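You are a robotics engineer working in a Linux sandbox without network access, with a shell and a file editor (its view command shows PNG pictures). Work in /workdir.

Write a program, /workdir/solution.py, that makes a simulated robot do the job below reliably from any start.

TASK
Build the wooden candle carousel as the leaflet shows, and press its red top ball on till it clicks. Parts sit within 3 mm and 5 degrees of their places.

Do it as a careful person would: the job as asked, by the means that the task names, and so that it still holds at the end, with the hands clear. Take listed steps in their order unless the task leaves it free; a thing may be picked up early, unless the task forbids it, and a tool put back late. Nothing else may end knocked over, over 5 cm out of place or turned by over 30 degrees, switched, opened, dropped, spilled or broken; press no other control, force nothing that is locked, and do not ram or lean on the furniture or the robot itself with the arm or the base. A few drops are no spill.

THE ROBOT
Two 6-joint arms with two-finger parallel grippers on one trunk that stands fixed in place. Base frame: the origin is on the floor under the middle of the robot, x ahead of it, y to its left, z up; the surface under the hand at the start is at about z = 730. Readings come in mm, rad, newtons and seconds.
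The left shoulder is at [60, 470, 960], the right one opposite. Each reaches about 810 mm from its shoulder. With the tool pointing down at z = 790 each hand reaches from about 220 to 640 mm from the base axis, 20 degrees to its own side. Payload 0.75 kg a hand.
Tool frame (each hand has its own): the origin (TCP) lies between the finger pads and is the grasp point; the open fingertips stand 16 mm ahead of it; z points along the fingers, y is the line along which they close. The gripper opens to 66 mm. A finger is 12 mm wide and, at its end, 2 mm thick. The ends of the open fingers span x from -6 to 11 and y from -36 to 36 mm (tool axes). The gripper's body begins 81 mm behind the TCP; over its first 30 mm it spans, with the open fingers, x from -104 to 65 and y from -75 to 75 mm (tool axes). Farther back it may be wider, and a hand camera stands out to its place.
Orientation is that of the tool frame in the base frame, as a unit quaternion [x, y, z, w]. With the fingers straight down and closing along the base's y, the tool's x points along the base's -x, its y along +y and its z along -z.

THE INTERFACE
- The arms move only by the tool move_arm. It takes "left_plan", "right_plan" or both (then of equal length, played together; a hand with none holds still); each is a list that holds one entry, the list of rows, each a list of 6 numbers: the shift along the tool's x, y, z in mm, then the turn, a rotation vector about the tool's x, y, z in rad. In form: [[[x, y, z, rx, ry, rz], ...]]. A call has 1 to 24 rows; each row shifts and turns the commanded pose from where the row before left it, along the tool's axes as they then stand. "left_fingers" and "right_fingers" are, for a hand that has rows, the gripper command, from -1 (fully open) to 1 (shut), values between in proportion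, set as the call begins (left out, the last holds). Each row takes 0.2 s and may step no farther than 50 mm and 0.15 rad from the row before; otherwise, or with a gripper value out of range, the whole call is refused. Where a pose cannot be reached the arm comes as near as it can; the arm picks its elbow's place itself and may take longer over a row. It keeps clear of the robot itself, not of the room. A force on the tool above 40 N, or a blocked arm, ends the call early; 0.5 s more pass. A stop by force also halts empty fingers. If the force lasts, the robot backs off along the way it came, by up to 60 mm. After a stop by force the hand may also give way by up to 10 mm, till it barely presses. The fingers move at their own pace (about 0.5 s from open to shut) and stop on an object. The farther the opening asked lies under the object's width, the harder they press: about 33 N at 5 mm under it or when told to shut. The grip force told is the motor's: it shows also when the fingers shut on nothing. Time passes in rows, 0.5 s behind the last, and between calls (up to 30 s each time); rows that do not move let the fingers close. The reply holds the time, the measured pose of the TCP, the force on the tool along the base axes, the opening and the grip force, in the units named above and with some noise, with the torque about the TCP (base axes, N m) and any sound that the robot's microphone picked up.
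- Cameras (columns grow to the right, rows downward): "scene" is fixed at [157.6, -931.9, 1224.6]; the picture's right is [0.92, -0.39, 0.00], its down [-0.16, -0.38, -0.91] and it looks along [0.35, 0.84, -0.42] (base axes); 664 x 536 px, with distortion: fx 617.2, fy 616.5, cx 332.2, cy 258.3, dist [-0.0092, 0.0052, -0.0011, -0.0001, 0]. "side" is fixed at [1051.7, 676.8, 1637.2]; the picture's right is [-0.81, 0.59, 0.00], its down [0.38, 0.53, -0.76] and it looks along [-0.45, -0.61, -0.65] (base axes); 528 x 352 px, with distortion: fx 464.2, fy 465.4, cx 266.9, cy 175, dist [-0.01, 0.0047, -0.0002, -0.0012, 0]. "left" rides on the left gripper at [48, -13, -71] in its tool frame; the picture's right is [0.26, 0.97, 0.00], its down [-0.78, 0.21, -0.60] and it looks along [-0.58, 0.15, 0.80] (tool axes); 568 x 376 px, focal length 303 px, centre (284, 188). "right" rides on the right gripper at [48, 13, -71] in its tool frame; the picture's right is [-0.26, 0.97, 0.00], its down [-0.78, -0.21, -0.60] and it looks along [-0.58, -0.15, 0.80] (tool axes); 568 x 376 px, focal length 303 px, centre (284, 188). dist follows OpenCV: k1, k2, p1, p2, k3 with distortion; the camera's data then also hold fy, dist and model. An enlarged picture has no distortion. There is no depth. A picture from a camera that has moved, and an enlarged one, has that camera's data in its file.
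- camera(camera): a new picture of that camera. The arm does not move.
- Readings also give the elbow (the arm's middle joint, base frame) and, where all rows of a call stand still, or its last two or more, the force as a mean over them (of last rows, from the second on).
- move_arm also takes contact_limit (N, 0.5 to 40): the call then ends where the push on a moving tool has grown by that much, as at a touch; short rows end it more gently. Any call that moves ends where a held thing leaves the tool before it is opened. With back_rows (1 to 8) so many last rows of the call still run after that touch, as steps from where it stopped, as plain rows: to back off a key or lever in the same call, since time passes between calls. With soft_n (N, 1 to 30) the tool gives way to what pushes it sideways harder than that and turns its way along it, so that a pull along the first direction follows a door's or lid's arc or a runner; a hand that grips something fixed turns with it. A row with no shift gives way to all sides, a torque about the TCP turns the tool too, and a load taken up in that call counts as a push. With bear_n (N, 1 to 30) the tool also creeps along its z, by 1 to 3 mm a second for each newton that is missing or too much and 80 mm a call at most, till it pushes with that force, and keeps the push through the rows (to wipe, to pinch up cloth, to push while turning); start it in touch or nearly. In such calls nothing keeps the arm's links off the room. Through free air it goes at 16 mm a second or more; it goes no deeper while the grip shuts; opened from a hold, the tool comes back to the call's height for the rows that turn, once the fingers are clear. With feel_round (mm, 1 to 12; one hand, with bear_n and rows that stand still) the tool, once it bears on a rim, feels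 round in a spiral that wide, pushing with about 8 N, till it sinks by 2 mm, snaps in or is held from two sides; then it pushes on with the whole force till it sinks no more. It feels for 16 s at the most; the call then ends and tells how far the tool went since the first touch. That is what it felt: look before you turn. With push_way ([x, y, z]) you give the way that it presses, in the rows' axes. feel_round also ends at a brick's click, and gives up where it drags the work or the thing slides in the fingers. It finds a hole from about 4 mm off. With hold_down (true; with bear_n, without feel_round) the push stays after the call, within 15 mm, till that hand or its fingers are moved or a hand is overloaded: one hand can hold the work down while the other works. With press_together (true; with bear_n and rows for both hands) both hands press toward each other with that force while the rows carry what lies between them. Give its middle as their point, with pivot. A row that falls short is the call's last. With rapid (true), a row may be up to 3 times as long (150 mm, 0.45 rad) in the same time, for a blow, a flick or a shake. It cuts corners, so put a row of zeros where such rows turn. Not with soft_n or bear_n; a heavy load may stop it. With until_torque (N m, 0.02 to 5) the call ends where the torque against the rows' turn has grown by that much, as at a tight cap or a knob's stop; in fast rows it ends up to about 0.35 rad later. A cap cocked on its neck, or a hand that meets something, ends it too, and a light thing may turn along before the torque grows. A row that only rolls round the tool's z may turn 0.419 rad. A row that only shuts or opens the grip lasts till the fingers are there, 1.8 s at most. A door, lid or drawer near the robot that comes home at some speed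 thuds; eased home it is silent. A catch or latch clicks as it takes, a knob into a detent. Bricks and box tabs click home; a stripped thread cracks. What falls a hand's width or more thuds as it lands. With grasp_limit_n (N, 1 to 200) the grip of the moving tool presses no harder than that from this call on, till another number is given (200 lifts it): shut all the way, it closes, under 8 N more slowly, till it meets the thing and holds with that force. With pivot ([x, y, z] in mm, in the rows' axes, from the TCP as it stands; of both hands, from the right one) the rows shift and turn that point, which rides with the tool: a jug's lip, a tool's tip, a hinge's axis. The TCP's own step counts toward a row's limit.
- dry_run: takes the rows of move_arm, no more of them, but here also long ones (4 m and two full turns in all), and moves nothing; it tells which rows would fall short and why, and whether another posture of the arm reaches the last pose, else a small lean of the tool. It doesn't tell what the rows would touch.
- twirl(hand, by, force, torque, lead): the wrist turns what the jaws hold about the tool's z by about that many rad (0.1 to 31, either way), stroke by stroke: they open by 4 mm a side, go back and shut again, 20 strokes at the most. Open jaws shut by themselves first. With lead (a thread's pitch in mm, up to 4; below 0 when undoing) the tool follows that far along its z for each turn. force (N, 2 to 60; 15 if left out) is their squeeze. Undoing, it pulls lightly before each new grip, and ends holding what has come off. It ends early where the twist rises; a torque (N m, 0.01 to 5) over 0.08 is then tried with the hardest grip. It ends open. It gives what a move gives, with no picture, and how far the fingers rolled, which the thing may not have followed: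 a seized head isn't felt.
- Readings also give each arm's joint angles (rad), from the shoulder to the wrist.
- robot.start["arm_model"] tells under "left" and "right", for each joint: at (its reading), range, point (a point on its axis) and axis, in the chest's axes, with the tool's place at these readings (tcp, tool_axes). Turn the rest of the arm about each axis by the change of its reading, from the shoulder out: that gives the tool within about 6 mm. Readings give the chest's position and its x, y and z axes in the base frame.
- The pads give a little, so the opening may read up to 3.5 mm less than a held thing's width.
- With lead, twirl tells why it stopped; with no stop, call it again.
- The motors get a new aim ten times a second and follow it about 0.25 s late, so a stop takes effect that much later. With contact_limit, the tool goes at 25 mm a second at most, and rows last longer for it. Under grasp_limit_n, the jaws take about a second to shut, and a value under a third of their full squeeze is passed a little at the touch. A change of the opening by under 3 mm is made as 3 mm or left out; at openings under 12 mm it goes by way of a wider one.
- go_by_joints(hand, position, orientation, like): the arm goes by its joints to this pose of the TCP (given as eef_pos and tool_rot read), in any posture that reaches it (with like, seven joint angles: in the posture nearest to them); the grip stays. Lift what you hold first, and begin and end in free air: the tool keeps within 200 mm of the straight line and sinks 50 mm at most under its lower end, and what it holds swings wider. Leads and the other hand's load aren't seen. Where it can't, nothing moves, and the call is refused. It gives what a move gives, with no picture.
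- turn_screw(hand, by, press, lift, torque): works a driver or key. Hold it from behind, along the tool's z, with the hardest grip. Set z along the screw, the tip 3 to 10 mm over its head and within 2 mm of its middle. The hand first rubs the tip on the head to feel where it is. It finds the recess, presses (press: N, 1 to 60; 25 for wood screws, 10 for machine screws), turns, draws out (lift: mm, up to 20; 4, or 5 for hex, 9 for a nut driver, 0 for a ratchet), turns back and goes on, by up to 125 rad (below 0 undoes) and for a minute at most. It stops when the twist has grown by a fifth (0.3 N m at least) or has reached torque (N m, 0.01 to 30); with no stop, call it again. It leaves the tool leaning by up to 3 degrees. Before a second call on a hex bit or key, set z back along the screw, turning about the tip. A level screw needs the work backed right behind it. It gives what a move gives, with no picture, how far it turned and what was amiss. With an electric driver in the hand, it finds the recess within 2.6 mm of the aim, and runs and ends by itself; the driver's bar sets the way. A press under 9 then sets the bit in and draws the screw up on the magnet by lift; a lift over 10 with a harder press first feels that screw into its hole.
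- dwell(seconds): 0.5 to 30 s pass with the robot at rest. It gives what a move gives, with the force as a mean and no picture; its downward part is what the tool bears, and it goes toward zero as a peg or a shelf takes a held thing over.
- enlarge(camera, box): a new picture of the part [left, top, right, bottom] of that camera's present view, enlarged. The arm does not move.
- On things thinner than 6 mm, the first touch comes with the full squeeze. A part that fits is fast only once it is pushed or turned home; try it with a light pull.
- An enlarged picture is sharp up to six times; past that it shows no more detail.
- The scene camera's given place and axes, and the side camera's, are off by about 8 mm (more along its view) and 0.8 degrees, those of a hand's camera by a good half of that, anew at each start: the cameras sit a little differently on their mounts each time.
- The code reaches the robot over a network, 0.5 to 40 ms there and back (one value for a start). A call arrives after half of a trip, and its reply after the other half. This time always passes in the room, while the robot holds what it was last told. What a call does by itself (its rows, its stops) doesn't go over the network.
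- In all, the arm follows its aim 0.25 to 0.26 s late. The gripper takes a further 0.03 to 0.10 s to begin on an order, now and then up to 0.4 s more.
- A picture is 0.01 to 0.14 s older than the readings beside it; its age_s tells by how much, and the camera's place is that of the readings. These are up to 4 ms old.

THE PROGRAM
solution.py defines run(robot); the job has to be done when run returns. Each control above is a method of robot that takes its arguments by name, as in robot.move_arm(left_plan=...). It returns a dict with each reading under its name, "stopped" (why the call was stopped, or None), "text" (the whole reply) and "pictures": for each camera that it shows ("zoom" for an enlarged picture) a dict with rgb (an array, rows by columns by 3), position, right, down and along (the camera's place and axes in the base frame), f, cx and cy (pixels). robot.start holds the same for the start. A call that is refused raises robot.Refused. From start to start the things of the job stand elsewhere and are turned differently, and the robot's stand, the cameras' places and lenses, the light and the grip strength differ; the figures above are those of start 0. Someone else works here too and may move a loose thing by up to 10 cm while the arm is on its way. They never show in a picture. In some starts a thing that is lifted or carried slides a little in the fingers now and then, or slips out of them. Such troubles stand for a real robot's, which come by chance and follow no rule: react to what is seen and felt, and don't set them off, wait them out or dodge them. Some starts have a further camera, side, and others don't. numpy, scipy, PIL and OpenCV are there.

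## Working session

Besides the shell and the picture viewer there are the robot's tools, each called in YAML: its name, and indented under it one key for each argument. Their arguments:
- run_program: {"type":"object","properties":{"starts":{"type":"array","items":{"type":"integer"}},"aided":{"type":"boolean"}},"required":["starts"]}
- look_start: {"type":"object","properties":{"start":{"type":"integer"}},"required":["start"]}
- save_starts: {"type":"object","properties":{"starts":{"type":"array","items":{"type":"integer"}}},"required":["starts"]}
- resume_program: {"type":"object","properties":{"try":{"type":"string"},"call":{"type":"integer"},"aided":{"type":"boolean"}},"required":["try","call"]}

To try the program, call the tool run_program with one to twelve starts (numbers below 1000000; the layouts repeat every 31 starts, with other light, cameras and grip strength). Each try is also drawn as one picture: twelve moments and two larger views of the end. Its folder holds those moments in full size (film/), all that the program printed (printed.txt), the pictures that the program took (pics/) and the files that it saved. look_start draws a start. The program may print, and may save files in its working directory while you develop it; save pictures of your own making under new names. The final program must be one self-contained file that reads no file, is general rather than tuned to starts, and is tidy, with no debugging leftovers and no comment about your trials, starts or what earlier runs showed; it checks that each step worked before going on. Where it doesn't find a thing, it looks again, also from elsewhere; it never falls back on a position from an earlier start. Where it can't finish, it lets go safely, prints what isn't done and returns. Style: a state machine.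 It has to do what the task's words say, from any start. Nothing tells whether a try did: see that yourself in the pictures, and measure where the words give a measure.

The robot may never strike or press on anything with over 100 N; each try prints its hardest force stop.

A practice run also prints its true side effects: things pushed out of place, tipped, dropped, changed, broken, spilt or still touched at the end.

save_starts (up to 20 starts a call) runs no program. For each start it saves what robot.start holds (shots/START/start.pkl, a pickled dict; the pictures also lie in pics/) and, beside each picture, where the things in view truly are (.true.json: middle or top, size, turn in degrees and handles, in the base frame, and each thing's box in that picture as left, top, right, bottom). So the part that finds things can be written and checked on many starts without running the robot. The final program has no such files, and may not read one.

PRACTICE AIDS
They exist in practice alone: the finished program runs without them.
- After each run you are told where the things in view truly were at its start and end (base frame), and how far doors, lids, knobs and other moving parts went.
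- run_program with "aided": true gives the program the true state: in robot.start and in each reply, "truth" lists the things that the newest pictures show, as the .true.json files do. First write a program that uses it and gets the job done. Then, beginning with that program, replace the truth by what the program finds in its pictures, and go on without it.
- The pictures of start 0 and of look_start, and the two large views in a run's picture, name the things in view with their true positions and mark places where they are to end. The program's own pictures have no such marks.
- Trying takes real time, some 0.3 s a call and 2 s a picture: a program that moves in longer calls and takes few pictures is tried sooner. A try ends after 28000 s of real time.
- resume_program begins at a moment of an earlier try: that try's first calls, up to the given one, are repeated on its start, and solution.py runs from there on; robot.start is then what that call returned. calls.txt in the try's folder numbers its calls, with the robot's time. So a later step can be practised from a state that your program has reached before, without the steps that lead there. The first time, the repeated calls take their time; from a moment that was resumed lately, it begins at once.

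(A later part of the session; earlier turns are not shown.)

```bash
cd /workdir && cat dev/a_geom.py dev/b_shape.py dev/c_parts.py
```

```text
"""Builds the wooden candle carousel with two arms, guided by their cameras."""
import cv2
import numpy as np
from scipy.sparse.csgraph import dijkstra
from scipy.spatial import ConvexHull, cKDTree
from scipy.spatial.distance import cdist
from scipy.spatial.transform import Rotation

X, Y, Z = np.eye(3)
DEG = np.pi / 180
HANDS = ("left", "right")


# ---------------------------------------------------------------- geometry

def unit(v):
    v = np.asarray(v, float)
    return v / np.maximum(np.linalg.norm(v, axis=-1, keepdims=True), 1e-12)


def turn(vector):
    """Rotation matrix of one rotation vector, or of each of many."""
    return Rotation.from_rotvec(np.reshape(vector, (-1, 3))).as_matrix().reshape(np.shape(vector) + (3,))


def rotvec(R):
    return Rotation.from_matrix(R.reshape(-1, 3, 3)).as_rotvec().reshape(R.shape[:-1])


def pose(p=(0, 0, 0), R=np.eye(3)):
    p, R = np.asarray(p, float), np.asarray(R, float)
    T = np.zeros(np.broadcast_shapes(p.shape[:-1], R.shape[:-2]) + (4, 4))
    T[..., :3, :3], T[..., :3, 3], T[..., 3, 3] = R, p, 1
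    return T


def tidy(T):
    """The same pose, rid of rounding errors."""
    return pose(T[:3, 3], turn(rotvec(T[:3, :3])))


def inv(T):
    Rt = np.swapaxes(T[..., :3, :3], -1, -2)
    return pose(-(Rt @ T[..., :3, 3:])[..., 0], Rt)


def apply(T, points):
    """One point or a list of them, placed by one pose or by each of many."""
    moved = np.atleast_2d(points) @ np.swapaxes(T[..., :3, :3], -1, -2) + T[..., None, :3, 3]
    return moved if np.ndim(points) > 1 else moved[..., 0, :]


def shifted(T, d):
    return pose(T[..., :3, 3] + d, T[..., :3, :3])


def spin(angle):
    return pose(R=turn(np.multiply.outer(angle, Z)))


def nudged(T, step, about):
    """T shifted by step[:3] and turned by step[3:] about a point, all in world axes."""
    R = turn(step[..., 3:])
    return pose(about + step[..., :3] - (R @ about[..., None])[..., 0], R) @ T


def step_between(A, B, about):
    """The step for which nudged(A, step, about) is B."""
    D = B @ inv(A)
    shift = (D[..., :3, :3] @ about[..., None])[..., 0] + D[..., :3, 3] - about
    return np.concatenate([shift, rotvec(D[..., :3, :3])], -1)


def swing(a, b):
    """The shortest rotation that takes direction a to direction b."""
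    axis = np.cross(a, b)
    if np.linalg.norm(axis) < 1e-9:
        axis = np.cross(a, [0.36, 0.48, 0.8]) * 1e-9
    return turn(unit(axis * 1e6) * np.arctan2(np.linalg.norm(axis), np.dot(a, b)))


def angle_between(a, b):
    return np.arccos(np.clip(np.sum(unit(a) * unit(b), -1), -1, 1))


def wrap(angle, period=2 * np.pi):
    return (angle + period / 2) % period - period / 2


def heading(T):
    return np.arctan2(T[..., 1, 0], T[..., 0, 0])


def polar(radius, angle, z=0.0):
    return np.stack(np.broadcast_arrays(radius * np.cos(angle), radius * np.sin(angle), z), -1)


def first(entry):
    return entry[0]


def grid(*values):
    """Every combination of the values, as one flat array for each."""
    return [v.ravel() for v in np.meshgrid(*values, indexing="ij")]


# ---------------------------------------------------------------- kinematics
# Joints: waist, shoulder, elbow, forearm roll, wrist pitch, wrist roll. The left
# arm's readings are mirrored on input, so that one set of formulas serves both.

UPPER_ARM, UPPER_BEND, FOREARM, HAND_LENGTH = 305.94, 0.19740, 300.0, 199.7
Q_MIN = np.array([-2.0, -1.75, 0.25, -3.0, 0.12, -3.0])       # the wrist stays bent to one side
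Q_MAX = np.array([2.0, 1.19, 3.0, 3.0, 2.15, 3.0])
MIRROR = {"left": np.array([-1, 1, 1, -1, 1, -1]), "right": np.ones(6)}


def axis_turn(axis, angle):
    c, s = np.cos(angle), np.sin(angle)
    i, j = (axis + 1) % 3, (axis + 2) % 3
    R = np.zeros(np.shape(angle) + (3, 3))
    R[..., axis, axis], R[..., i, i], R[..., j, j], R[..., j, i], R[..., i, j] = 1, c, c, s, -s
    return R


def chain(shoulder, q):
    """Tool pose, joint points and joint axes at the angles q (one posture or many)."""
    q = np.moveaxis(np.asarray(q, float), -1, 0)
    waist = axis_turn(2, q[0])
    elbow = shoulder + UPPER_ARM * (waist @ axis_turn(1, q[1] + UPPER_BEND))[..., 2]
    fore = waist @ axis_turn(1, q[1] + q[2] - np.pi / 2)
    wrist = elbow + FOREARM * fore[..., 0]
    rolled = fore @ axis_turn(0, q[3])
    R = rolled @ axis_turn(1, q[4]) @ axis_turn(0, q[5]) @ axis_turn(1, np.pi / 2)
    root = shoulder + 0 * elbow
    points = np.stack([root, root, elbow, wrist, wrist, wrist], -2)
    axes = np.stack([waist[..., 2], waist[..., 1], waist[..., 1], fore[..., 0], rolled[..., 1], R[..., 2]], -2)
    return pose(wrist + HAND_LENGTH * R[..., 2], R), points, axes


def forward(shoulder, q):
    return chain(shoulder, q)[0]


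def jacobian(shoulder, q):
    T, points, axes = chain(shoulder, q)
    return np.vstack([np.cross(axes, T[:3, 3] - points).T, axes.T])


def inverse(shoulder, T):
    """Joint angles for tool poses; NaN if out of reach."""
    d = T[..., :3, 3] - HAND_LENGTH * T[..., :3, 2] - shoulder
    reach = np.linalg.norm(d, axis=-1)
    with np.errstate(invalid="ignore"):
        at_shoulder = np.arccos((UPPER_ARM ** 2 + reach ** 2 - FOREARM ** 2) / (2 * UPPER_ARM * reach))
        at_elbow = np.arccos((UPPER_ARM ** 2 + FOREARM ** 2 - reach ** 2) / (2 * UPPER_ARM * FOREARM))
    q0 = np.arctan2(d[..., 1], d[..., 0])
    q1 = np.arccos(d[..., 2] / reach) - at_shoulder - UPPER_BEND
    q2 = np.pi - at_elbow + UPPER_BEND
    fore = axis_turn(2, q0) @ axis_turn(1, q1 + q2 - np.pi / 2)
    M = np.swapaxes(fore, -1, -2) @ T[..., :3, :3] @ axis_turn(1, -np.pi / 2)
    q3 = np.arctan2(M[..., 1, 0], -M[..., 2, 0])
    q4 = np.arccos(np.clip(M[..., 0, 0], -1, 1))
    q5 = np.arctan2(M[..., 0, 1], M[..., 0, 2])
    return np.stack([q0, q1, q2, q3, q4, q5], -1)


# ---------------------------------------------------------------- shapes

ANY, WOOD, PALE, BRASS, WHITE, BLACK, GREEN, RED = range(8)      # paints, the least telling first
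OUTLINE, CREASE = 1, 2                                            # when an edge shows


class Shape:
    """A rigid thing: the edges it may show, and the solids that hide what lies behind it."""

    def __init__(self):
        self.edges = np.zeros((0, 16))    # point, tangent, two face normals, length, kind, two paints
        self.cones = np.zeros((0, 6))     # x, y, z0, z1, r0, r1
        self.hulls = []                   # planes of convex solids
        self.skin = np.zeros((0, 3))      # points all over the surface

    def _add(self, p, t, n1, n2, length, kind, paint1, paint2):
        """Face 1 lies left of the tangent, seen from outside."""
        rows = np.empty((len(p), 16))
        rows[:, :3], rows[:, 3:6], rows[:, 6:9], rows[:, 9:12] = p, t, n1, n2
        rows[:, 12], rows[:, 13], rows[:, 14], rows[:, 15] = length, kind, paint1, paint2
        self.edges = np.vstack([self.edges, rows])

    def line(self, a, b, n1, n2, kind, paint1, paint2, pitch=1.0):
        a, b = np.asarray(a, float), np.asarray(b, float)
        length = np.linalg.norm(b - a)
        n = int(length / pitch) + 1
        self._add(a + np.outer((np.arange(n) + 0.5) / n, b - a), unit(b - a), n1, n2, length / n, kind, paint1, paint2)

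    def patch(self, corners, normal, inside, outside):
        """A painted patch or a hole's mouth; the corners run anticlockwise about the normal."""
        for a, b in zip(corners, np.roll(corners, -1, 0)):
            self.line(a, b, normal, normal, CREASE, inside, outside, 0.7)
        return self

    def lathe(self, profile, paint, at=(0, 0), sides=40, crease=40 * DEG):
        """A turned piece. Profile rows (r, z[, paint up to the next row]) run from below over the outside."""
        rz = np.array([row[:2] for row in profile], float)
        paints = [row[2] if len(row) > 2 else paint for row in profile]
        along = unit(np.diff(rz, axis=0))
        normals = np.c_[along[:, 1], -along[:, 0]]
        angles = np.arange(sides) * 2 * np.pi / sides
        half = np.pi / sides

        def ring(r, z, offset=0.0):
            return np.c_[r * np.cos(angles + offset), r * np.sin(angles + offset), np.full(sides, z)]

        centre = np.array([at[0], at[1], 0.0])
        for i, ((r0, z0), (r1, z1)) in enumerate(zip(rz, rz[1:])):
            length = np.hypot(r1 - r0, z1 - z0)
            if z1 > z0:
                self.cones = np.vstack([self.cones, [at[0], at[1], z0, z1, r0, r1]])
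                n = int(length / 1.5) + 1
                for s in (np.arange(n) + 0.5) / n:
                    self._add(centre + ring(r0 + s * (r1 - r0), z0 + s * (z1 - z0)), ring(*along[i]),
                              ring(*normals[i], -half), ring(*normals[i], half), length / n, OUTLINE, paints[i], paints[i])
            if i and r0 > 0:
                sharp = angle_between(along[i - 1], along[i]) > crease or paints[i - 1] != paints[i]
                self._add(centre + ring(r0, z0), ring(1, 0, np.pi / 2), ring(*normals[i]), ring(*normals[i - 1]),
                          2 * half * r0, OUTLINE | CREASE * sharp, paints[i], paints[i - 1])
        arc = np.r_[0, np.cumsum(np.linalg.norm(np.diff(rz, axis=0), axis=1))]
        for s in np.linspace(0, arc[-1], int(arc[-1] / 4) + 2):
            r, z = np.interp(s, arc, rz[:, 0]), np.interp(s, arc, rz[:, 1])
            count = int(2 * np.pi * r / 4) + 1
            self.skin = np.vstack([self.skin, centre + [polar(r, 2 * np.pi * k / count, z) for k in range(count)]])
        return self

    def solid(self, corners, paint, crease=50 * DEG, pitch=1.0):
        """The convex solid round some corners."""
        corners = np.asarray(corners, float)
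        hull = ConvexHull(corners)
        planes = hull.equations
        self.hulls.append(planes[np.unique(planes.round(5) + 0.0, axis=0, return_index=True)[1]])
        for i, (facet, neighbours) in enumerate(zip(hull.simplices, hull.neighbors)):
            for k, j in enumerate(neighbours):
                bend = angle_between(planes[i, :3], planes[j, :3])
                if j > i and bend > 1e-3:
                    a, b = corners[np.delete(facet, k)]
                    if np.cross(planes[i, :3], b - a) @ (corners[facet[k]] - a) < 0:
                        a, b = b, a
                    self.line(a, b, planes[i, :3], planes[j, :3], OUTLINE | CREASE * (bend > crease), paint, paint, pitch)
            n = int(np.linalg.norm(corners[facet] - corners[np.roll(facet, 1)], axis=1).max() / (4 * pitch)) + 1
            mix = np.array([(a, b, n - a - b) for a in range(n + 1) for b in range(n + 1 - a)]) / n
            self.skin = np.vstack([self.skin, mix @ corners[facet]])
        self.skin = self.skin[np.unique((self.skin / (3 * pitch)).round(), axis=0, return_index=True)[1]]
        return self

    def bar(self, low, high, bevel, paint, T=np.eye(4), pitch=1.0):
        """A box with rounded edges, placed by T."""
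        middle, half = np.add(low, high) / 2, np.subtract(high, low) / 2
        signs = np.array(np.meshgrid(*[[-1, 1]] * 3)).reshape(3, -1).T
        self.solid(apply(T, np.vstack([middle + signs * (half - bevel * (1 - axis)) for axis in np.eye(3)])), paint, pitch=pitch)
        for k, (i, j) in enumerate([(1, 2), (2, 0), (0, 1)]):
            for si, sj in signs[:4, [0, 2]]:
                n1, n2 = si * np.eye(3)[i], sj * np.eye(3)[j]
                mid, run = middle + (n1 + n2) * (half - bevel / 2 + 0.02), np.cross(n1, n2) * (half[k] - 2 * bevel)
                self.line(*apply(T, [mid - run, mid + run]), T[:3, :3] @ n1, T[:3, :3] @ n2, CREASE, paint, paint, pitch)
        return self

    def inside(self, points, margin=0.0):
        """For each point and each solid, whether the point lies in the solid grown by the margin."""
        x, y, z0, z1, r0, r1 = self.cones.T
        z = points[:, 2:]
        radius = r0 + np.clip((z - z0) / (z1 - z0), 0, 1) * (r1 - r0)
        found = [(z > z0 - margin) & (z < z1 + margin) & (np.hypot(points[:, :1] - x, points[:, 1:2] - y) < radius + margin)]
        found += [((points @ h[:, :3].T + h[:, 3]).max(1) < margin)[:, None] for h in self.hulls]
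        return np.hstack(found)

    def done(self):
        self.low, self.high = self.edges[:, :3].min(0), self.edges[:, :3].max(0)
        self.middle = (self.low + self.high) / 2
        self.radius = np.linalg.norm(self.edges[:, :3] - self.middle, axis=1).max()
        return self

    def showing(self, eye):
        """The edges that face the eye, as point, tangent (own face on its left), length and paint."""
        E = self.edges
        look = eye - E[:, :3]
        front1, front2 = np.einsum("ij,ij->i", look, E[:, 6:9]) > 0, np.einsum("ij,ij->i", look, E[:, 9:12]) > 0
        kind = E[:, 13].astype(int)
        keep = ((front1 != front2) & (kind & OUTLINE > 0)) | (front1 & front2 & (kind & CREASE > 0))
        E, front1, front2 = E[keep], front1[keep], front2[keep]
        first = front1 & (~front2 | (E[:, 14] >= E[:, 15]))
        faint = front1 & front2 & (E[:, 14] == E[:, 15])
        return (E[:, :3], E[:, 3:6] * np.where(first, 1, -1)[:, None], E[:, 12],
                np.where(first, E[:, 14], E[:, 15]).astype(int), faint)

    def hides(self, eye, points, grow=0.0):
        """Which points this shape, grown by so many mm, hides from the eye (all in its own frame)."""
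        hidden = np.zeros(len(points), bool)
        d = points - eye
        nearest = np.clip(d @ (self.middle - eye) / np.einsum("ij,ij->i", d, d), 0, 1)
        near = np.linalg.norm(eye + nearest[:, None] * d - self.middle, axis=1) < self.radius + abs(grow)
        d = d[near] + 1e-9
        if not len(d):
            return hidden
        end = 1 - (0.6 + max(grow, 0)) / np.linalg.norm(d, axis=1)
        hit = np.zeros(len(d), bool)
        if len(self.cones):
            x, y, z0, z1, r0, r1 = self.cones.T
            dx, dy, dz = d[:, :1], d[:, 1:2], d[:, 2:]
            ta, tb = (z0 - eye[2]) / dz, (z1 - eye[2]) / dz
            ta, tb = np.maximum(np.minimum(ta, tb), 0), np.minimum(np.maximum(ta, tb), end[:, None])
            slope = (r1 - r0) / (z1 - z0)
            ox, oy, ro, rd = eye[0] - x, eye[1] - y, r0 + slope * (eye[2] - z0) + grow, slope * dz
            vertex = -(ox * dx + oy * dy - ro * rd) / (dx * dx + dy * dy - rd * rd + 1e-9)
            for t in (ta, tb, np.minimum(np.maximum(vertex, ta), tb)):
                hit |= ((ta < tb) & (np.hypot(ox + t * dx, oy + t * dy) < ro + t * rd)).any(1)
        for planes in self.hulls:
            rate = d @ planes[:, :3].T
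            t = (grow - planes[:, :3] @ eye - planes[:, 3]) / rate
            hit |= np.where(rate < 0, t, 0).max(1).clip(0) < np.minimum(np.where(rate > 0, t, 1).min(1), end)
        hidden[near] = hit
        return hidden


# ---------------------------------------------------------------- the things (mm)
# Each part's frame has z up as it is built in, with the origin at its foot; a
# vane's origin is where its peg meets its stem, with x toward the blade.

THIRDS = np.arange(3) * 120 * DEG
SIXTHS = np.arange(6) * 60 * DEG
TABLE, TRAY_TOP, BASE_TOP = 730.0, 8.0, 16.0
SOCKET_RING, CUP_RING, PEG_RING, SLOT_RING = 58.0, 75.0, 26.0, 17.8


def arc(r, z, radius, start, stop, n=4):
    return [(r + radius * np.cos(a), z + radius * np.sin(a)) for a in np.linspace(start, stop, n + 1) * DEG]


def mirrored(points, axis):
    """The points together with their images in the plane across an axis."""
    return np.vstack([points, np.multiply(points, 1 - 2 * axis)])


def base_shape():
    shape = Shape().lathe([(0, 0)] + arc(88.6, 6.4, 6.4, -90, -22.5, 3) + [(95, 6.4, ANY)]
                          + arc(88.4, 9.4, 6.6, 0, 90) + [(0, 16)], WOOD, sides=200)
    shape.lathe([(13, 16), (11.9, 16), (11.9, 28), (4.4, 28), (3.2, 26.8), (3.2, 23)], BRASS)
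    for a in THIRDS:
        shape.lathe([(11, 16, ANY), (9.95, 16), (9.95, 28), (5.15, 28), (4.2, 27, ANY), (4.2, 23)], WOOD, polar(SOCKET_RING, a))
        shape.lathe([(11.8, 16), (14.45, 17.8), (9.75, 17.8), (9.75, 29), (8.35, 29), (7.3, 28), (7.3, 24)], BRASS,
                    polar(CUP_RING, a + np.pi))
    return shape.done()


def turntable_shape():
    shape = Shape().lathe([(0, 0), (2, 0), (3, 1), (3, 10.2)], ANY, sides=24)
    shape.lathe([(0, 10.2)] + arc(38.4, 11.7, 1.5, -90, 0, 3) + arc(38.4, 16.3, 1.5, 0, 90, 3) + [(0, 17.8)], WHITE, sides=120)
    shape.lathe([(5, 17.8), (5, 153.8), (2.8, 153.8, ANY), (2.8, 179.5, ANY), (1.8, 180.5, ANY), (0, 180.5)], WOOD,
                sides=32, crease=60 * DEG)
    for a in THIRDS:
        shape.lathe([(2.95, 17.8), (2.95, 24), (2, 25), (0, 25)], WOOD, polar(PEG_RING, a), sides=24, crease=60 * DEG)
    return shape.done()


def tree_shape():
    tiers = [(10, 11.1), (11, 11.7), (7.65, 23.5), (10.1, 23.55), (5.45, 34.5), (8.2, 34.55), (3.3, 45.5), (5.4, 45.55), (0, 59)]
    return Shape().lathe([(0, 0, ANY), (7.8, 0, ANY), (7.8, 11.1)] + tiers, GREEN).done()


def post_shape():
    lower = [(0, 0), (3, 0), (4, 1), (4, 9.55), (7.05, 9.55), (7.05, 14.5), (7.05, 17.5), (7.05, 21.9),
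             (5.1, 24.9), (6.8, 29.1), (5.1, 33.2), (6.4, 51.8), (7.15, 70.5)]
    profile = lower + [(r, 144 - z) for r, z in lower[::-1]]
    for band in (5, 12, 19):
        profile[band] += (ANY,)
    return Shape().lathe(profile, WOOD, sides=32, crease=60 * DEG).done()


def frame_shape():
    shape = Shape().lathe([(7.15, 0), (16, 0), (16, 10), (7.15, 10), (6, 9)], WOOD, sides=60)
    for a in THIRDS:
        shape.lathe([(5.65, 0), (12, 0), (12, 10), (5.65, 10), (4.5, 9)], WOOD, polar(SOCKET_RING, a), sides=60)
        shape.bar((9, -7.9, 0), (51, 7.9, 10), 0.5, WOOD, spin(a))
        shape.patch(apply(spin(a), [(19, -2, 10), (43, -2, 10), (43, 2, 10), (19, 2, 10)]), Z, ANY, WOOD)
    level = shape.edges[:, :3] * [1, 1, 0] + 5 * Z
    holes = np.array([0 * Z] + [polar(SOCKET_RING, a) for a in THIRDS]) + 5 * Z
    by_hole = np.linalg.norm(level[:, None] - holes, axis=2).min(1) < 7.4
    shape.edges = shape.edges[~shape.inside(level, -0.7).any(1) | by_hole | (shape.edges[:, 14] == ANY)]
    return shape.done()


def candle_shape():
    return Shape().lathe([(0, 0), (6, 0), (6.95, 1), (6.95, 61.8), (2, 69.8), (0, 69.8)], RED, crease=60 * DEG).done()


def hub_shape():
    shape = Shape().lathe([(0, 0), (26, 0), (27, 1), (27, 17), (26, 18), (2.9, 18, BLACK), (2.9, 13)], RED, sides=100, crease=60 * DEG)
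    for a in SIXTHS:
        shape.patch(apply(spin(a), [(12.6, -3.2, 18), (23, -3.2, 18), (23, 3.2, 18), (12.6, 3.2, 18)]), Z, ANY, RED)
    return shape.done()


def vane_shape():
    shape = Shape().bar((-6.2, -6.1, 0), (33.8, 6.1, 9.45), 0.5, WOOD).bar((-5, -3, -11), (5, 3, 1), 0.5, WOOD)
    outline = [(x, y, 1.07) for x, y in [(32.7, 8)] + arc(88.5, 11.1, 8.1, 0, 100, 5)]
    return shape.solid(apply(pose(4.75 * Z, turn(26.7 * DEG * X)), mirrored(mirrored(outline, Y), Z)), WOOD).done()


def ball_shape():
    return Shape().lathe([(0, 0), (7.05, 0), (7.05, 13.1)] + arc(0, 21.4, 10.9, -45, 90, 15), RED, crease=60 * DEG).done()


def tray_shape():
    shape = Shape().bar((-150, -130, 0), (150, 130, TRAY_TOP), 1.0, ANY, pitch=2.0)
    shape.skin = shape.skin[:0]                        # clearance takes a tray's board as a raised floor
    return shape


def stand_tray_shape():
    """The tray in which the candles, the posts and the turntable stand, beside the frame's rails."""
    shape = tray_shape()
    for at in [(x, y) for x in (-110, -45) for y in (-80, 0, 80)]:
        shape.lathe([(10, 8), (10, 18.5), (0, 18.5)], ANY, at, sides=24)
    shape.lathe([(14, 8), (14, 19), (0, 19)], ANY, (90, -75), sides=24)
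    for x in (40, 100):
        shape.bar((x - 3, -16, 8), (x + 3, 120, 16), 0.3, ANY)
    return shape.done()


def rack_tray_shape():
    """The tray with the rack for the vanes and the pegs for the trees."""
    shape = tray_shape()
    shape.bar((-138, 95, 8), (138, 113, 24), 0.3, ANY).bar((-138, 26, 8), (138, 32, 20), 0.3, ANY)
    for at in [(45, -100), (45, -45), (105, -72)]:
        shape.lathe([(2.5, 8), (2.5, 12.5), (0, 12.5)], ANY, at, sides=12)
    return shape.done()


def leaflet_shape():
    return Shape().bar((0, -213, -3), (300, 213, 0), 0.3, WHITE, pose(2 * Z, turn(-61.5 * DEG * Y)), pitch=2.5).done()


SHAPES = {"base": base_shape(), "turntable": turntable_shape(), "tree": tree_shape(), "post": post_shape(),
          "frame": frame_shape(), "candle": candle_shape(), "hub": hub_shape(), "vane": vane_shape(),
          "ball": ball_shape(), "stand tray": stand_tray_shape(), "rack tray": rack_tray_shape(),
          "leaflet": leaflet_shape()}
```

```bash
cd /workdir && cat dev/d_vision.py dev/e_arm.py
```

```text
# ---------------------------------------------------------------- vision

RING = np.array([polar(1.02, a) for a in np.arange(14) * np.pi / 7])


class Body:
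    """Something with a pose in the room: a part, a piece of furniture or a camera."""

    def __init__(self, name, shape, T):
        self.name, self.shape, self.T = name, shape, np.array(T)
        self.spread = None                             # covariance of the pose after the latest fit
        self.place = None                              # where a part is built in

    @property
    def p(self):
        return self.T[:3, 3]

    @property
    def up(self):
        return self.T[:3, 2]

    @property
    def middle(self):
        return self.p if self.shape is None else apply(self.T, self.shape.middle)


class Prior:
    """How far a body, and what rides on it, may lie from where it is now: spreads in mm and rad, about a point."""

    def __init__(self, body, shift, tilt, about=None, axes=np.eye(3), riders=()):
        self.body, self.T, self.group = body, body.T.copy(), [body, *riders]
        self.about = np.array(body.middle if about is None else about)
        self.root = np.kron(np.eye(2), axes) * np.r_[shift * np.ones(3), tilt * np.ones(3)]

    def put(self, T):
        change = T @ inv(self.body.T)
        for body in self.group:
            body.T = tidy(change @ body.T)


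def rises(v, low, high):
    return np.clip((v - low) / (high - low), 0, 1)


def suits(rgb, paint):
    """How well each colour suits a paint, from 0 to 1."""
    r, g, b = np.moveaxis(rgb, -1, 0) + 2.0
    top, gr, bg = np.maximum(np.maximum(r, g), b), g / r, b / g
    if paint == WOOD:
        return rises(top, 45, 75) * rises(gr, 0.55, 0.66) * rises(gr, 1.1, 1.02) * np.maximum(rises(bg, 0.95, 0.87), rises(g, 225, 245))
    if paint == PALE:
        return rises(r, 150, 190) * rises(b / r, 0.47, 0.55) * rises(b / r, 0.8, 0.72)
    if paint == BRASS:
        return rises(top, 25, 45) * rises(bg, 0.9, 0.75) * rises(gr, 0.35, 0.5)
    if paint == WHITE:
        return rises(top, 70, 110) * rises(b / r, 0.6, 0.72)
    if paint == BLACK:
        return rises(top, 105, 70) * rises(b / r, 0.5, 0.65) * rises(gr, 1.4, 1.25)
    if paint == GREEN:
        return rises(gr, 1.1, 1.35) * rises(bg, 0.95, 0.82)
    if paint == RED:
        glare = rises(gr, 0.74, 0.66) * rises(bg, 0.88, 0.95)
        return np.maximum(rises(gr, 0.58, 0.47) * rises(bg, 0.62, 0.78), glare) * rises(r, 35, 55)
    return np.ones_like(top)


class View:
    """One picture, the camera (a Body: x right, y down, z ahead) that took it, and the spheres in its way."""

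    def __init__(self, picture, camera, spheres=np.zeros((0, 4))):
        self.camera, self.f = camera, picture["f"]
        self.centre = np.array([picture["cx"], picture["cy"]]) - 0.5
        self.rgb = cv2.GaussianBlur(np.asarray(picture["rgb"], np.float32), (0, 0), 0.9)
        self.size = np.array(self.rgb.shape[1::-1])
        self._edge_distance, self._paint = None, {}
        self.screen = np.full(self.rgb.shape[:2], np.inf, np.float32)
        rays = spheres[:, :3] - camera.p
        far = np.linalg.norm(rays, axis=1)
        opening = np.arcsin(np.minimum((spheres[:, 3] + 1.2) / far, 1))
        for k in np.argsort(-far):
            if opening[k] < 1 and angle_between(rays[k], camera.up) + opening[k] < 1.5:
                rim = camera.p + apply(pose(R=swing(Z, rays[k])), RING * np.tan(opening[k]) + Z) * far[k]
                cv2.fillConvexPoly(self.screen, self.project(rim)[0].round().astype(np.int32), float(rays[k] @ camera.up))

    def project(self, points):
        local = (points - self.camera.p) @ self.camera.T[:3, :3]
        depth = np.maximum(local[..., 2], 1.0)
        return self.centre + self.f * local[..., :2] / depth[..., None], depth

    def rays(self, uv):
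        uv = (np.asarray(uv, float) - self.centre) / self.f
        return np.concatenate([uv, np.ones(uv.shape[:-1] + (1,))], -1) @ self.camera.T[:3, :3].T

    def on_level(self, uv, z):
        rays = self.rays(uv)
        return self.camera.p + rays * ((z - self.camera.p[2]) / rays[..., 2:])

    def covers(self, body):
        """Whether some of the body may lie in the picture."""
        uv, depth = self.project(body.middle)
        radius = body.shape.radius
        return depth < 2 * radius or np.all(abs(uv - self.size / 2) < self.size / 2 + 1.5 * self.f * radius / depth)

    def cell(self, uv, depth):
        """Row and column of each pixel, and whether a point at that depth can be seen there."""
        col, row = np.moveaxis(np.clip(uv + 0.5, 0, self.size - 1).astype(int), -1, 0)
        return row, col, np.all((uv > 2) & (uv < self.size - 3), -1) & (self.screen[row, col] > depth)

    def paint(self, paint):
        if paint not in self._paint:
            self._paint[paint] = suits(self.rgb, paint)
        return self._paint[paint]

    def edge_distance(self):
        """For 8 directions, each pixel's distance from the nearest edge that faces that way."""
        if self._edge_distance is None:
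            image = cv2.GaussianBlur(self.rgb, (0, 0), 1.0)
            gx, gy = cv2.Sobel(image, cv2.CV_32F, 1, 0), cv2.Sobel(image, cv2.CV_32F, 0, 1)
            best = np.argmax(gx * gx + gy * gy, 2)[..., None]
            gx, gy = np.take_along_axis(gx, best, 2)[..., 0], np.take_along_axis(gy, best, 2)[..., 0]
            edges = cv2.Canny(gx.astype(np.int16), gy.astype(np.int16), 11, 22, L2gradient=True) > 0
            way = np.arctan2(gy, gx)
            self._edge_distance = np.array([
                cv2.distanceTransform((~(edges & (abs(wrap(way - k * np.pi / 8, np.pi)) < 0.33))).astype(np.uint8), cv2.DIST_L2, 3)
                for k in range(8)])
        return self._edge_distance


class Contour:
    """The edges of a body that a view should show, sampled about evenly."""

    def __init__(self, view, body, others=(), count=300):
        self.view, self.body = view, body
        eye = apply(inv(body.T), view.camera.p)
        local, tangent, length, paint, faint = body.shape.showing(eye)
        points = apply(body.T, local)
        uv, depth = view.project(points)
        run = (view.project(points + 0.01 * tangent @ body.T[:3, :3].T)[0] - uv) * 100
        length = length * np.linalg.norm(run, axis=1)
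        keep = np.flatnonzero(view.cell(uv, depth)[2] & (depth > 20))
        spacing = max(4.0, length[keep].sum() / count / 1.5)
        keep = keep[np.diff(np.r_[0, np.floor(np.cumsum(length[keep]) / spacing)]) > 0]
        keep = keep[~body.shape.hides(eye, local[keep], -0.12)]
        for other in others:
            if other is not body and len(keep):
                back = inv(other.T)
                keep = keep[~other.shape.hides(apply(back, view.camera.p), apply(back, points[keep]), 0.6)]
        self.local, self.depth, self.paint, self.faint = local[keep], depth[keep], paint[keep], faint[keep]
        self.normal = unit(run[keep]) @ [[0, 1], [-1, 0]]
        self.span = np.maximum(length[keep], spacing)

    def __len__(self):
        return len(self.local)

    def scan(self, reach):
        """Looks along each normal for edges: the few best offsets from the present place, and their merits."""
        view = self.view
        self.origin = view.project(apply(self.body.T, self.local))[0]
        offsets = np.arange(-reach - 4, reach + 5)
        line = self.origin[:, None] + offsets[:, None] * self.normal[:, None]
        side = (self.normal @ [[0, 1], [-1, 0]])[:, None]
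        strips = [cv2.remap(view.rgb, (line + k * side).astype(np.float32), None, cv2.INTER_LINEAR,
                            borderMode=cv2.BORDER_REPLICATE) for k in (-1.5, 0, 1.5)]
        strip = sum(strips) / 3
        across = np.linalg.norm(strip[:, 2:] - strip[:, :-2], axis=2) / 2
        lengthwise = np.linalg.norm(strips[2] - strips[0], axis=2)[:, 1:-1] / 3
        before, here, after = across[:, 2:-4], across[:, 3:-3], across[:, 4:-2]
        row, col, seen = view.cell(line, self.depth[:, None])
        fits = np.empty(row.shape)
        for paint in np.unique(self.paint):
            fits[self.paint == paint] = suits(strip[self.paint == paint], paint)
        fits = np.maximum(fits[:, :-8], fits[:, 2:-6])
        merit = ((here > before) & (here >= after) & (here > 1.2)) * here / (here + 4.0)
        merit *= np.clip(1.6 - 2 * lengthwise[:, 3:-3] / (here + 0.5), 0, 1) * (0.1 + 0.9 * fits) * seen[:, 4:-4]
        offset = offsets[4:-4] + 0.5 * (before - after) / np.minimum(before - 2 * here + after, -1e-6)
        best = np.argsort(-merit, 1)[:, :4]
        self.merit = np.take_along_axis(merit, best, 1)
        self.offset = np.where(self.merit > 0, np.take_along_axis(offset, best, 1), 0)

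    def match(self, spread):
        """For each sample its world point, the miss (px) of the likeliest edge, and that match's weight."""
        points = apply(self.body.T, self.local)
        moved = np.einsum("ij,ij->i", self.view.project(points)[0] - self.origin, self.normal)
        miss = self.offset - moved[:, None]
        weight = self.merit / (1 + (miss / spread) ** 2) ** 2
        pick = np.arange(len(self)), np.argmax(self.merit / (1 + (miss / spread) ** 2), 1)
        return points, miss[pick], weight[pick]

    def slopes(self, points, about):
        """How each sample moves along its normal as the body is nudged about a point."""
        R, view = self.view.camera.T[:3, :3], self.view
        local = (points - view.camera.p) @ R
        lean = -np.einsum("ij,ij->i", self.normal, local[:, :2]) / local[:, 2]
        g = (np.c_[self.normal, lean] * (view.f / local[:, 2:])) @ R.T
        return np.c_[g, np.cross(points - about, g)]

    def agreement(self, within=1.6):
        """Length (px) of the clear edges that are found where they should be, and of all of them."""
        self.scan(4)
        found = ((abs(self.offset) < within) & (self.merit > 0.25)).any(1)
        span = self.span * np.where(self.faint, 0.3, 1)
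        return np.array([span[found].sum(), span.sum()])

    def rate(self, poses, spread):
        """How well the picture suits the body at each of many poses near its present one, from 0 to 1."""
        view = self.view
        uv = view.project(apply(poses, self.local))[0]
        way = np.round(np.arctan2(self.normal[:, 1], self.normal[:, 0]) * 8 / np.pi).astype(int) % 8
        row, col, seen = view.cell(uv, self.depth)
        near = 1 / (1 + (view.edge_distance()[way, row, col] / spread) ** 2)
        row, col, _ = view.cell(uv - 3 * self.normal, 0)
        for paint in np.unique(self.paint):
            own = self.paint == paint
            near[:, own] *= 0.2 + 0.8 * view.paint(paint)[row[:, own], col[:, own]]
        score = np.where(seen, near, 0.2)
        weight = np.where(self.faint, 0.4, 1)
        return score @ weight / weight.sum()


def contours(views, bodies, others, count=300):
    found = [Contour(view, body, others, count) for view in views for body in bodies if view.covers(body)]
    return [c for c in found if len(c) >= 6]


def refine(views, bodies, priors, others=(), reaches=(10, 5, 3)):
    """Moves the bodies and cameras that have priors until the edges of `bodies` match the pictures."""
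    slot = {body: slice(6 * k, 6 * k + 6) for k, prior in enumerate(priors) for body in prior.group}
    info = np.eye(6 * len(priors))
    for reach in reaches:
        seen = contours(views, bodies, others)
        for contour in seen:
            contour.scan(reach)
        for spread in np.geomspace(reach * 0.7, max(reach * 0.25, 0.7), 4):
            info, pull = np.zeros_like(info), np.zeros(len(info))
            for prior in priors:
                k, stiff = slot[prior.body], np.linalg.inv(prior.root @ prior.root.T)
                info[k, k] += stiff
                pull[k] -= stiff @ step_between(prior.T, prior.body.T, prior.about)
            pivots = {body: apply(p.body.T @ inv(p.T), p.about) for p in priors for body in p.group}
            for contour in seen:
                points, miss, weight = contour.match(spread)
                weight = weight * np.where(contour.faint, 0.4, 1) / (4.0 * (1 + spread / 2))
                J = np.zeros((len(miss), len(info)))
                for body, sign in ((contour.body, 1), (contour.view.camera, -1)):
                    if body in slot:
                        J[:, slot[body]] = sign * contour.slopes(points, pivots[body])
                info += J.T @ (J * weight[:, None])
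                pull += J.T @ (weight * miss)
            step = np.linalg.solve(info, pull)
            for prior in priors:
                prior.put(nudged(prior.body.T, step[slot[prior.body]], pivots[prior.body]))
    spreads = np.linalg.inv(info)
    for prior in priors:
        prior.body.spread = spreads[slot[prior.body], slot[prior.body]]


def agreement(views, bodies, others=()):
    """The share of the bodies' edges that the pictures bear out, and their length in px."""
    found, length = sum((c.agreement() for c in contours(views, bodies, others)), np.zeros(2))
    return found / max(length, 1.0), length


def hunt(views, bodies, prior, others=(), draws=1200):
    """Moves one body or camera to the best place within its prior, by drawing ever closer guesses."""
    rng = np.random.default_rng(0)
    prior.put(prior.T)
    seen = contours(views, bodies, others, 110)
    if not seen:
        return 0.0
    sway = max(np.sqrt(np.mean(np.sum((c.slopes(apply(c.body.T, c.local), prior.about) @ prior.root) ** 2, 1))) for c in seen)
    steps, width = rng.normal(size=(draws, 6)), 1.0
    while True:
        change = nudged(np.eye(4), steps @ prior.root.T, prior.about)
        if prior.body.shape is None:
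            change = inv(change)
        spread = max(sway * width / 5, 2.0)
        score = sum(len(c) * c.rate(change @ c.body.T, spread) for c in seen) / sum(map(len, seen))
        order = np.argsort(0.003 * np.sum(steps ** 2, 1) - score)
        if sway * width < 5:
            prior.put(nudged(prior.T, prior.root @ steps[order[0]], prior.about))
            return score[order[0]]
        width *= 0.45
        kept = steps[order[:16]]
        steps = np.vstack([kept, np.repeat(kept, draws // 40, 0) + width * rng.normal(size=(16 * (draws // 40), 6))])


# ---------------------------------------------------------------- the arms

SHOULDERS = {"left": np.array([60.0, 470, 960]), "right": np.array([60.0, -470, 960])}
TIP, PAD_X, OPEN = 16.0, 3.5, 66.0      # fingertips ahead of the TCP, their middle beside it, widest opening


def finger_section(depth):
    """A finger's extent at a depth behind its tip: along x, and outward from the tip's inner face."""
    return (np.interp(depth, [0, 66, 89], [-1.4, -28.5, -20]), np.interp(depth, [0, 48, 66, 89], [8.4, 18, 27.5, 20]),
            0.11 * depth, np.interp(depth, [0, 46, 76], [1.6, 23, 27.5]))


def finger_shape(side):
    """The front of a finger as its own camera sees it."""
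    sections = [(depth, finger_section(depth)) for depth in (0, 40)]
    shape = Shape().solid([(x, side * y, 14.5 - depth) for depth, s in sections for x in s[:2] for y in s[2:]], BLACK)
    shape.edges = shape.edges[shape.edges[:, 2] > -24]
    shape.edges[:, 13] = OUTLINE
    return shape.done()


def hand_spheres():
    """Spheres (x, y, z, radius) that fill the shut hand, and the way each one moves as the fingers open."""
    rows = []
    for depth in (1, 3.5, 6.5, 10, 14.5, 20, 27, 36, 48, 62, 78):
        x0, x1, y0, y1 = finger_section(depth)
        r = (y1 - y0) / 2
        for x in np.linspace(x0 + 0.8 * r, x1 - 0.8 * r, 4 if depth < 7 or depth > 50 else 3):
            rows += [(x, side * (y0 + r), TIP - depth, r, side) for side in (-1, 1)]
    rows += [(x, y, -87, 16, 0) for x in (-8, 8) for y in np.linspace(-63, 63, 7)]
    rows += [(x, side * y, z, r, 0) for side in (-1, 1) for x, y, z, r in
             [(-26, 18, -100, 16), (22, 16, -96, 14), (52, 16, -86, 13), (-80, 8, -120, 21), (-97, 8, -110, 20)]]
    rows += [(-10, 0, -120, 30, 0), (-52, 0, -122, 20, 0), (0, 0, -160, 40, 0), (0, 0, -200, 40, 0)]
    return np.array(rows)


HAND_SPHERES = hand_spheres()
FOREARM_STOPS, UPPER_ARM_STOPS = np.linspace(0, 0.85, 7)[:, None], np.linspace(0, 0.8, 5)[:, None]
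RADII = np.r_[HAND_SPHERES[:, 3], [36] * len(FOREARM_STOPS), [48] * len(UPPER_ARM_STOPS)]
LOCAL_SPREAD = np.array([0.9, 0.9, 0.9, 0.003, 0.003, 0.003])    # what the calibration leaves unexplained


def hand_points(width):
    return HAND_SPHERES[:, :3] + np.outer(HAND_SPHERES[:, 4], Y) * width / 2


def picture_pose(picture):
    R = Rotation.from_matrix(np.c_[picture["right"], picture["down"], picture["along"]]).as_matrix()
    return pose(picture["position"], R)


class Setback(Exception):
    """A step did not go as planned."""


class Arm:
    """One arm: where its hand truly is, and moves that allow for the friction in its joints."""

    # Calibration: joint offsets, the shift and turn of the arm's root, and those of the hand on the wrist.
    SPREAD = np.r_[[0.02, 0.015, 0.015, 0.06, 0.03, 0.035], [15, 15, 4], [0.008] * 3, [1.0] * 3, [0.008] * 3]

    def __init__(self, robot, hand):
        self.robot, self.hand, self.shoulder = robot, hand, SHOULDERS[hand]
        self.errors, self.doubt = np.zeros(18), np.diag(self.SPREAD ** 2)
        self.outlooks = []                             # postures from which it has looked over the table
        self.touch_up = np.eye(4)                      # what the latest pictures added to the calibration
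        self.read(robot.start)
        self.command = self.q.copy()
        self.play = np.array([2.5, 20, 7.5, 2.5, 4.5, 3.5]) / 1000       # half of each joint's dead band
        self.mount = inv(forward(self.shoulder, self.q)) @ picture_pose(robot.start["pictures"][hand])
        self.hold = None                               # how it holds a part

    @property
    def held(self):
        return self.hold and self.hold.part

    @property
    def grip(self):
        """The held part's pose in the tool's frame."""
        return inv(self.hold.T)

    def read(self, reply):
        """Takes the joint angles from a reply, sharpened by the finer reading of the tool's pose."""
        q = np.delete(reply[self.hand + "_joint angles"], 2) * MIRROR[self.hand]
        T = pose(reply[self.hand + "_eef_pos"], Rotation.from_quat(reply[self.hand + "_tool_rot"]).as_matrix())
        weight = 1 / np.repeat([0.08, 0.0007], 3)
        A = np.vstack([jacobian(self.shoulder, q) * weight[:, None], np.eye(6) / 0.0006])
        miss = step_between(forward(self.shoulder, q), T, T[:3, 3]) * weight
        self.q = q + np.linalg.lstsq(A, np.r_[miss, np.zeros(6)], rcond=None)[0]
        self.width = reply[self.hand + "_width"]

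    # ---- where the hand is

    def model(self, q, errors):
        flange = nudged(forward(self.shoulder, q + errors[..., :6]), errors[..., 6:12], self.shoulder)
        return flange @ pose(errors[..., 12:15], turn(errors[..., 15:]))

    def slopes(self, q, about):
        """How the tool's pose, taken about a point, changes with each calibration value."""
        varied = self.model(q, self.errors + 1e-5 * np.eye(18))
        return step_between(self.model(q, self.errors), varied, about).T / 1e-5

    @property
    def tool(self):
        return self.touch_up @ self.model(self.q, self.errors)

    def solve(self, T):
        """The joint readings at which the tool has these poses."""
        wrist = pose(self.errors[12:15], turn(self.errors[15:]))
        root = self.touch_up @ nudged(np.eye(4), self.errors[6:12], self.shoulder)
        return inverse(self.shoulder, inv(root) @ T @ inv(wrist)) - self.errors[:6]

    def strain(self, q):
        """How awkward postures are: 0 when easy, about 1 for each joint near its limit, infinite beyond."""
        room = np.minimum(q - Q_MIN, Q_MAX - q) / [0.3, 0.2, 0.5, 0.5, 0.4, 0.5]
        with np.errstate(invalid="ignore"):
            cost = np.sum(np.maximum(1 - room, 0) ** 2, -1) * 2 + 0.03 * q[..., 3] ** 2 + 0.01 * q[..., 5] ** 2
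            return np.where(np.all(room > 0.08, -1), cost, np.inf)

    def points(self, q, width):
        """The centres of the spheres that fill the arm, in one posture or many."""
        _, joints, _ = chain(self.shoulder, q + self.errors[:6])
        root, elbow, wrist = (joints[..., k:k + 1, :] + self.errors[6:9] for k in (0, 2, 3))
        hand = apply(self.touch_up @ self.model(q, self.errors), hand_points(width))
        return np.concatenate([hand, elbow + FOREARM_STOPS * (wrist - elbow), root + UPPER_ARM_STOPS * (elbow - root)], -2)

    def spheres(self):
        return np.c_[self.points(self.q, self.width), RADII]

    def camera(self):
        """The prior on the pose of the hand's camera."""
        body, about = Body(self.hand, None, self.tool @ self.mount), self.tool[:3, 3]
        J = self.slopes(self.q, about)
        prior = Prior(body, 0, 0, about)
        prior.root = np.linalg.cholesky(J @ self.doubt @ J.T + np.diag(LOCAL_SPREAD ** 2))
        return prior

    def sighted(self, prior):
        """Takes the camera's fitted pose as true for the moves that follow, and betters the calibration by it."""
        camera, before = prior.body, self.errors
        J = self.slopes(self.q, prior.about)
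        expected = J @ self.doubt @ J.T + np.diag(LOCAL_SPREAD ** 2)
        gain = self.doubt @ J.T @ np.linalg.inv(expected)
        for _ in range(3):
            miss = step_between(self.model(self.q, self.errors) @ self.mount, camera.T, prior.about)
            self.errors = before + gain @ (miss + J @ (self.errors - before))
        self.doubt = self.doubt - gain @ (expected - camera.spread) @ gain.T + np.diag((0.015 * self.SPREAD) ** 2)
        self.touch_up = camera.T @ inv(self.model(self.q, self.errors) @ self.mount)

    # ---- moves

    def lead(self, q, way):
        """How far the command must lie from each joint to keep it moving this way."""
        reach = np.linalg.norm((forward(self.shoulder, q)[..., :3, 3] - self.shoulder)[..., :2], axis=-1)
        load = np.clip(reach / 550, 0.3, 1.2)[..., None] * [0, 1, 0, 0, 0, 0] + [1, 0, 1, 1, 1, 1]
        return load * (way * self.play + np.array([0, -12, 4, 0, -5, 0]) / 1000)

    def send(self, commands, **options):
        """Takes the command through these joint angles, one row each."""
        for k in range(0, len(commands), 24):
            batch = commands[k:k + 24]
            poses = forward(self.shoulder, np.vstack([self.command, batch]))
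            steps = inv(poses[:-1]) @ poses[1:]
            rows = np.c_[steps[:, :3, 3], rotvec(steps[:, :3, :3])]
            reply = self.robot.move_arm(**{self.hand + "_plan": [rows.tolist()]}, **options)
            self.read(reply)
            self.command = batch[-1].copy()
            if reply["stopped"] or "out of reach" in reply["text"]:
                self.command = self.q.copy()
                raise Setback(f"the {self.hand} arm stopped: {reply['stopped'] or 'out of reach'}")
        return reply

    def follow(self, path, pace=44.0, free=True, **options):
        """Moves the joints from where they are through the given readings, at most `pace` mm a row."""
        path = np.vstack([self.q, path])
        poses = forward(self.shoulder, path)
        between = step_between(poses[:-1], poses[1:], poses[:-1, :3, 3])
        effort = np.max([np.linalg.norm(between[:, :3], axis=1) / pace, np.linalg.norm(between[:, 3:], axis=1) / 0.11,
                         abs(np.diff(path, axis=0)).max(1) / 0.14], 0)
        along = np.r_[0, np.cumsum(effort + 1e-9)]
        stops = np.linspace(0, along[-1], int(along[-1]) + 2)
        path = np.column_stack([np.interp(stops, along, joint) for joint in path.T])
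        steps = np.diff(path, axis=0)
        leads, lead = [], self.command - self.q
        for q, step in zip(path[1:], steps):
            lead = np.where(abs(step) > 0.0006 / len(steps), self.lead(q, np.sign(step)), lead)
            leads.append(lead)
        slack = leads[0] - (self.command - self.q)
        commands = np.vstack([self.command + 0.85 * slack, path[1:] + leads, path[-1] + lead])
        before = self.q
        reply = self.send(self.within_rows(commands), **options)
        moved = np.sign(steps[-1]) * (self.q - np.where(len(steps) > 1, path[-2], before)) > 0.002
        if free:
            lag = np.clip(path[-1] - self.q, -0.02, 0.02) * (moved | (abs(steps[-1]) > 0.002))
            self.command -= 0.35 * lag
            self.play = np.clip(self.play + 0.08 * lag * np.sign(steps[-1]), 0.001, 0.035)
        return reply

    def within_rows(self, commands):
        """The same commands, with any step that is too long for a row split up."""
        commands = np.vstack([self.command, commands])
        poses = forward(self.shoulder, commands)
        steps = step_between(poses[:-1], poses[1:], poses[:-1, :3, 3])
        counts = np.maximum(np.linalg.norm(steps[:, :3], axis=1) / 49, np.linalg.norm(steps[:, 3:], axis=1) / 0.147)
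        return np.vstack([np.linspace(a, b, int(n) + 2)[1:] for a, b, n in zip(commands, commands[1:], counts)])

    def line(self, start, goal):
        """Joint readings along the straight way between two poses of the tool."""
        step = step_between(start, goal, start[:3, 3])
        count = int(np.linalg.norm(step * [1, 1, 1, 100, 100, 100]) / 6) + 2
        return self.solve(nudged(start, np.linspace(0, 1, count)[1:, None] * step, start[:3, 3]))

    def glide(self, goal, pace=12.0, **options):
        """Moves the tool straight to a pose nearby."""
        path = self.line(self.tool, goal)
        if not np.all((path > Q_MIN - 0.04) & (path < Q_MAX + 0.04)) or abs(np.diff(np.vstack([self.q, path]), axis=0)).max() > 0.5:
            raise Setback(f"the {self.hand} arm cannot reach there")
        return self.follow(path, pace, **options)

    def fingers(self, width, rows=1):
        """Sets the opening while the arm stands still; 0 shuts the fingers on what is between them."""
        self.send(np.tile(self.command, (rows, 1)), **self.opening(width))

    def opening(self, width):
        return {self.hand + "_fingers": float(np.clip(1 - 2 * width / OPEN, -1, 1))}
```

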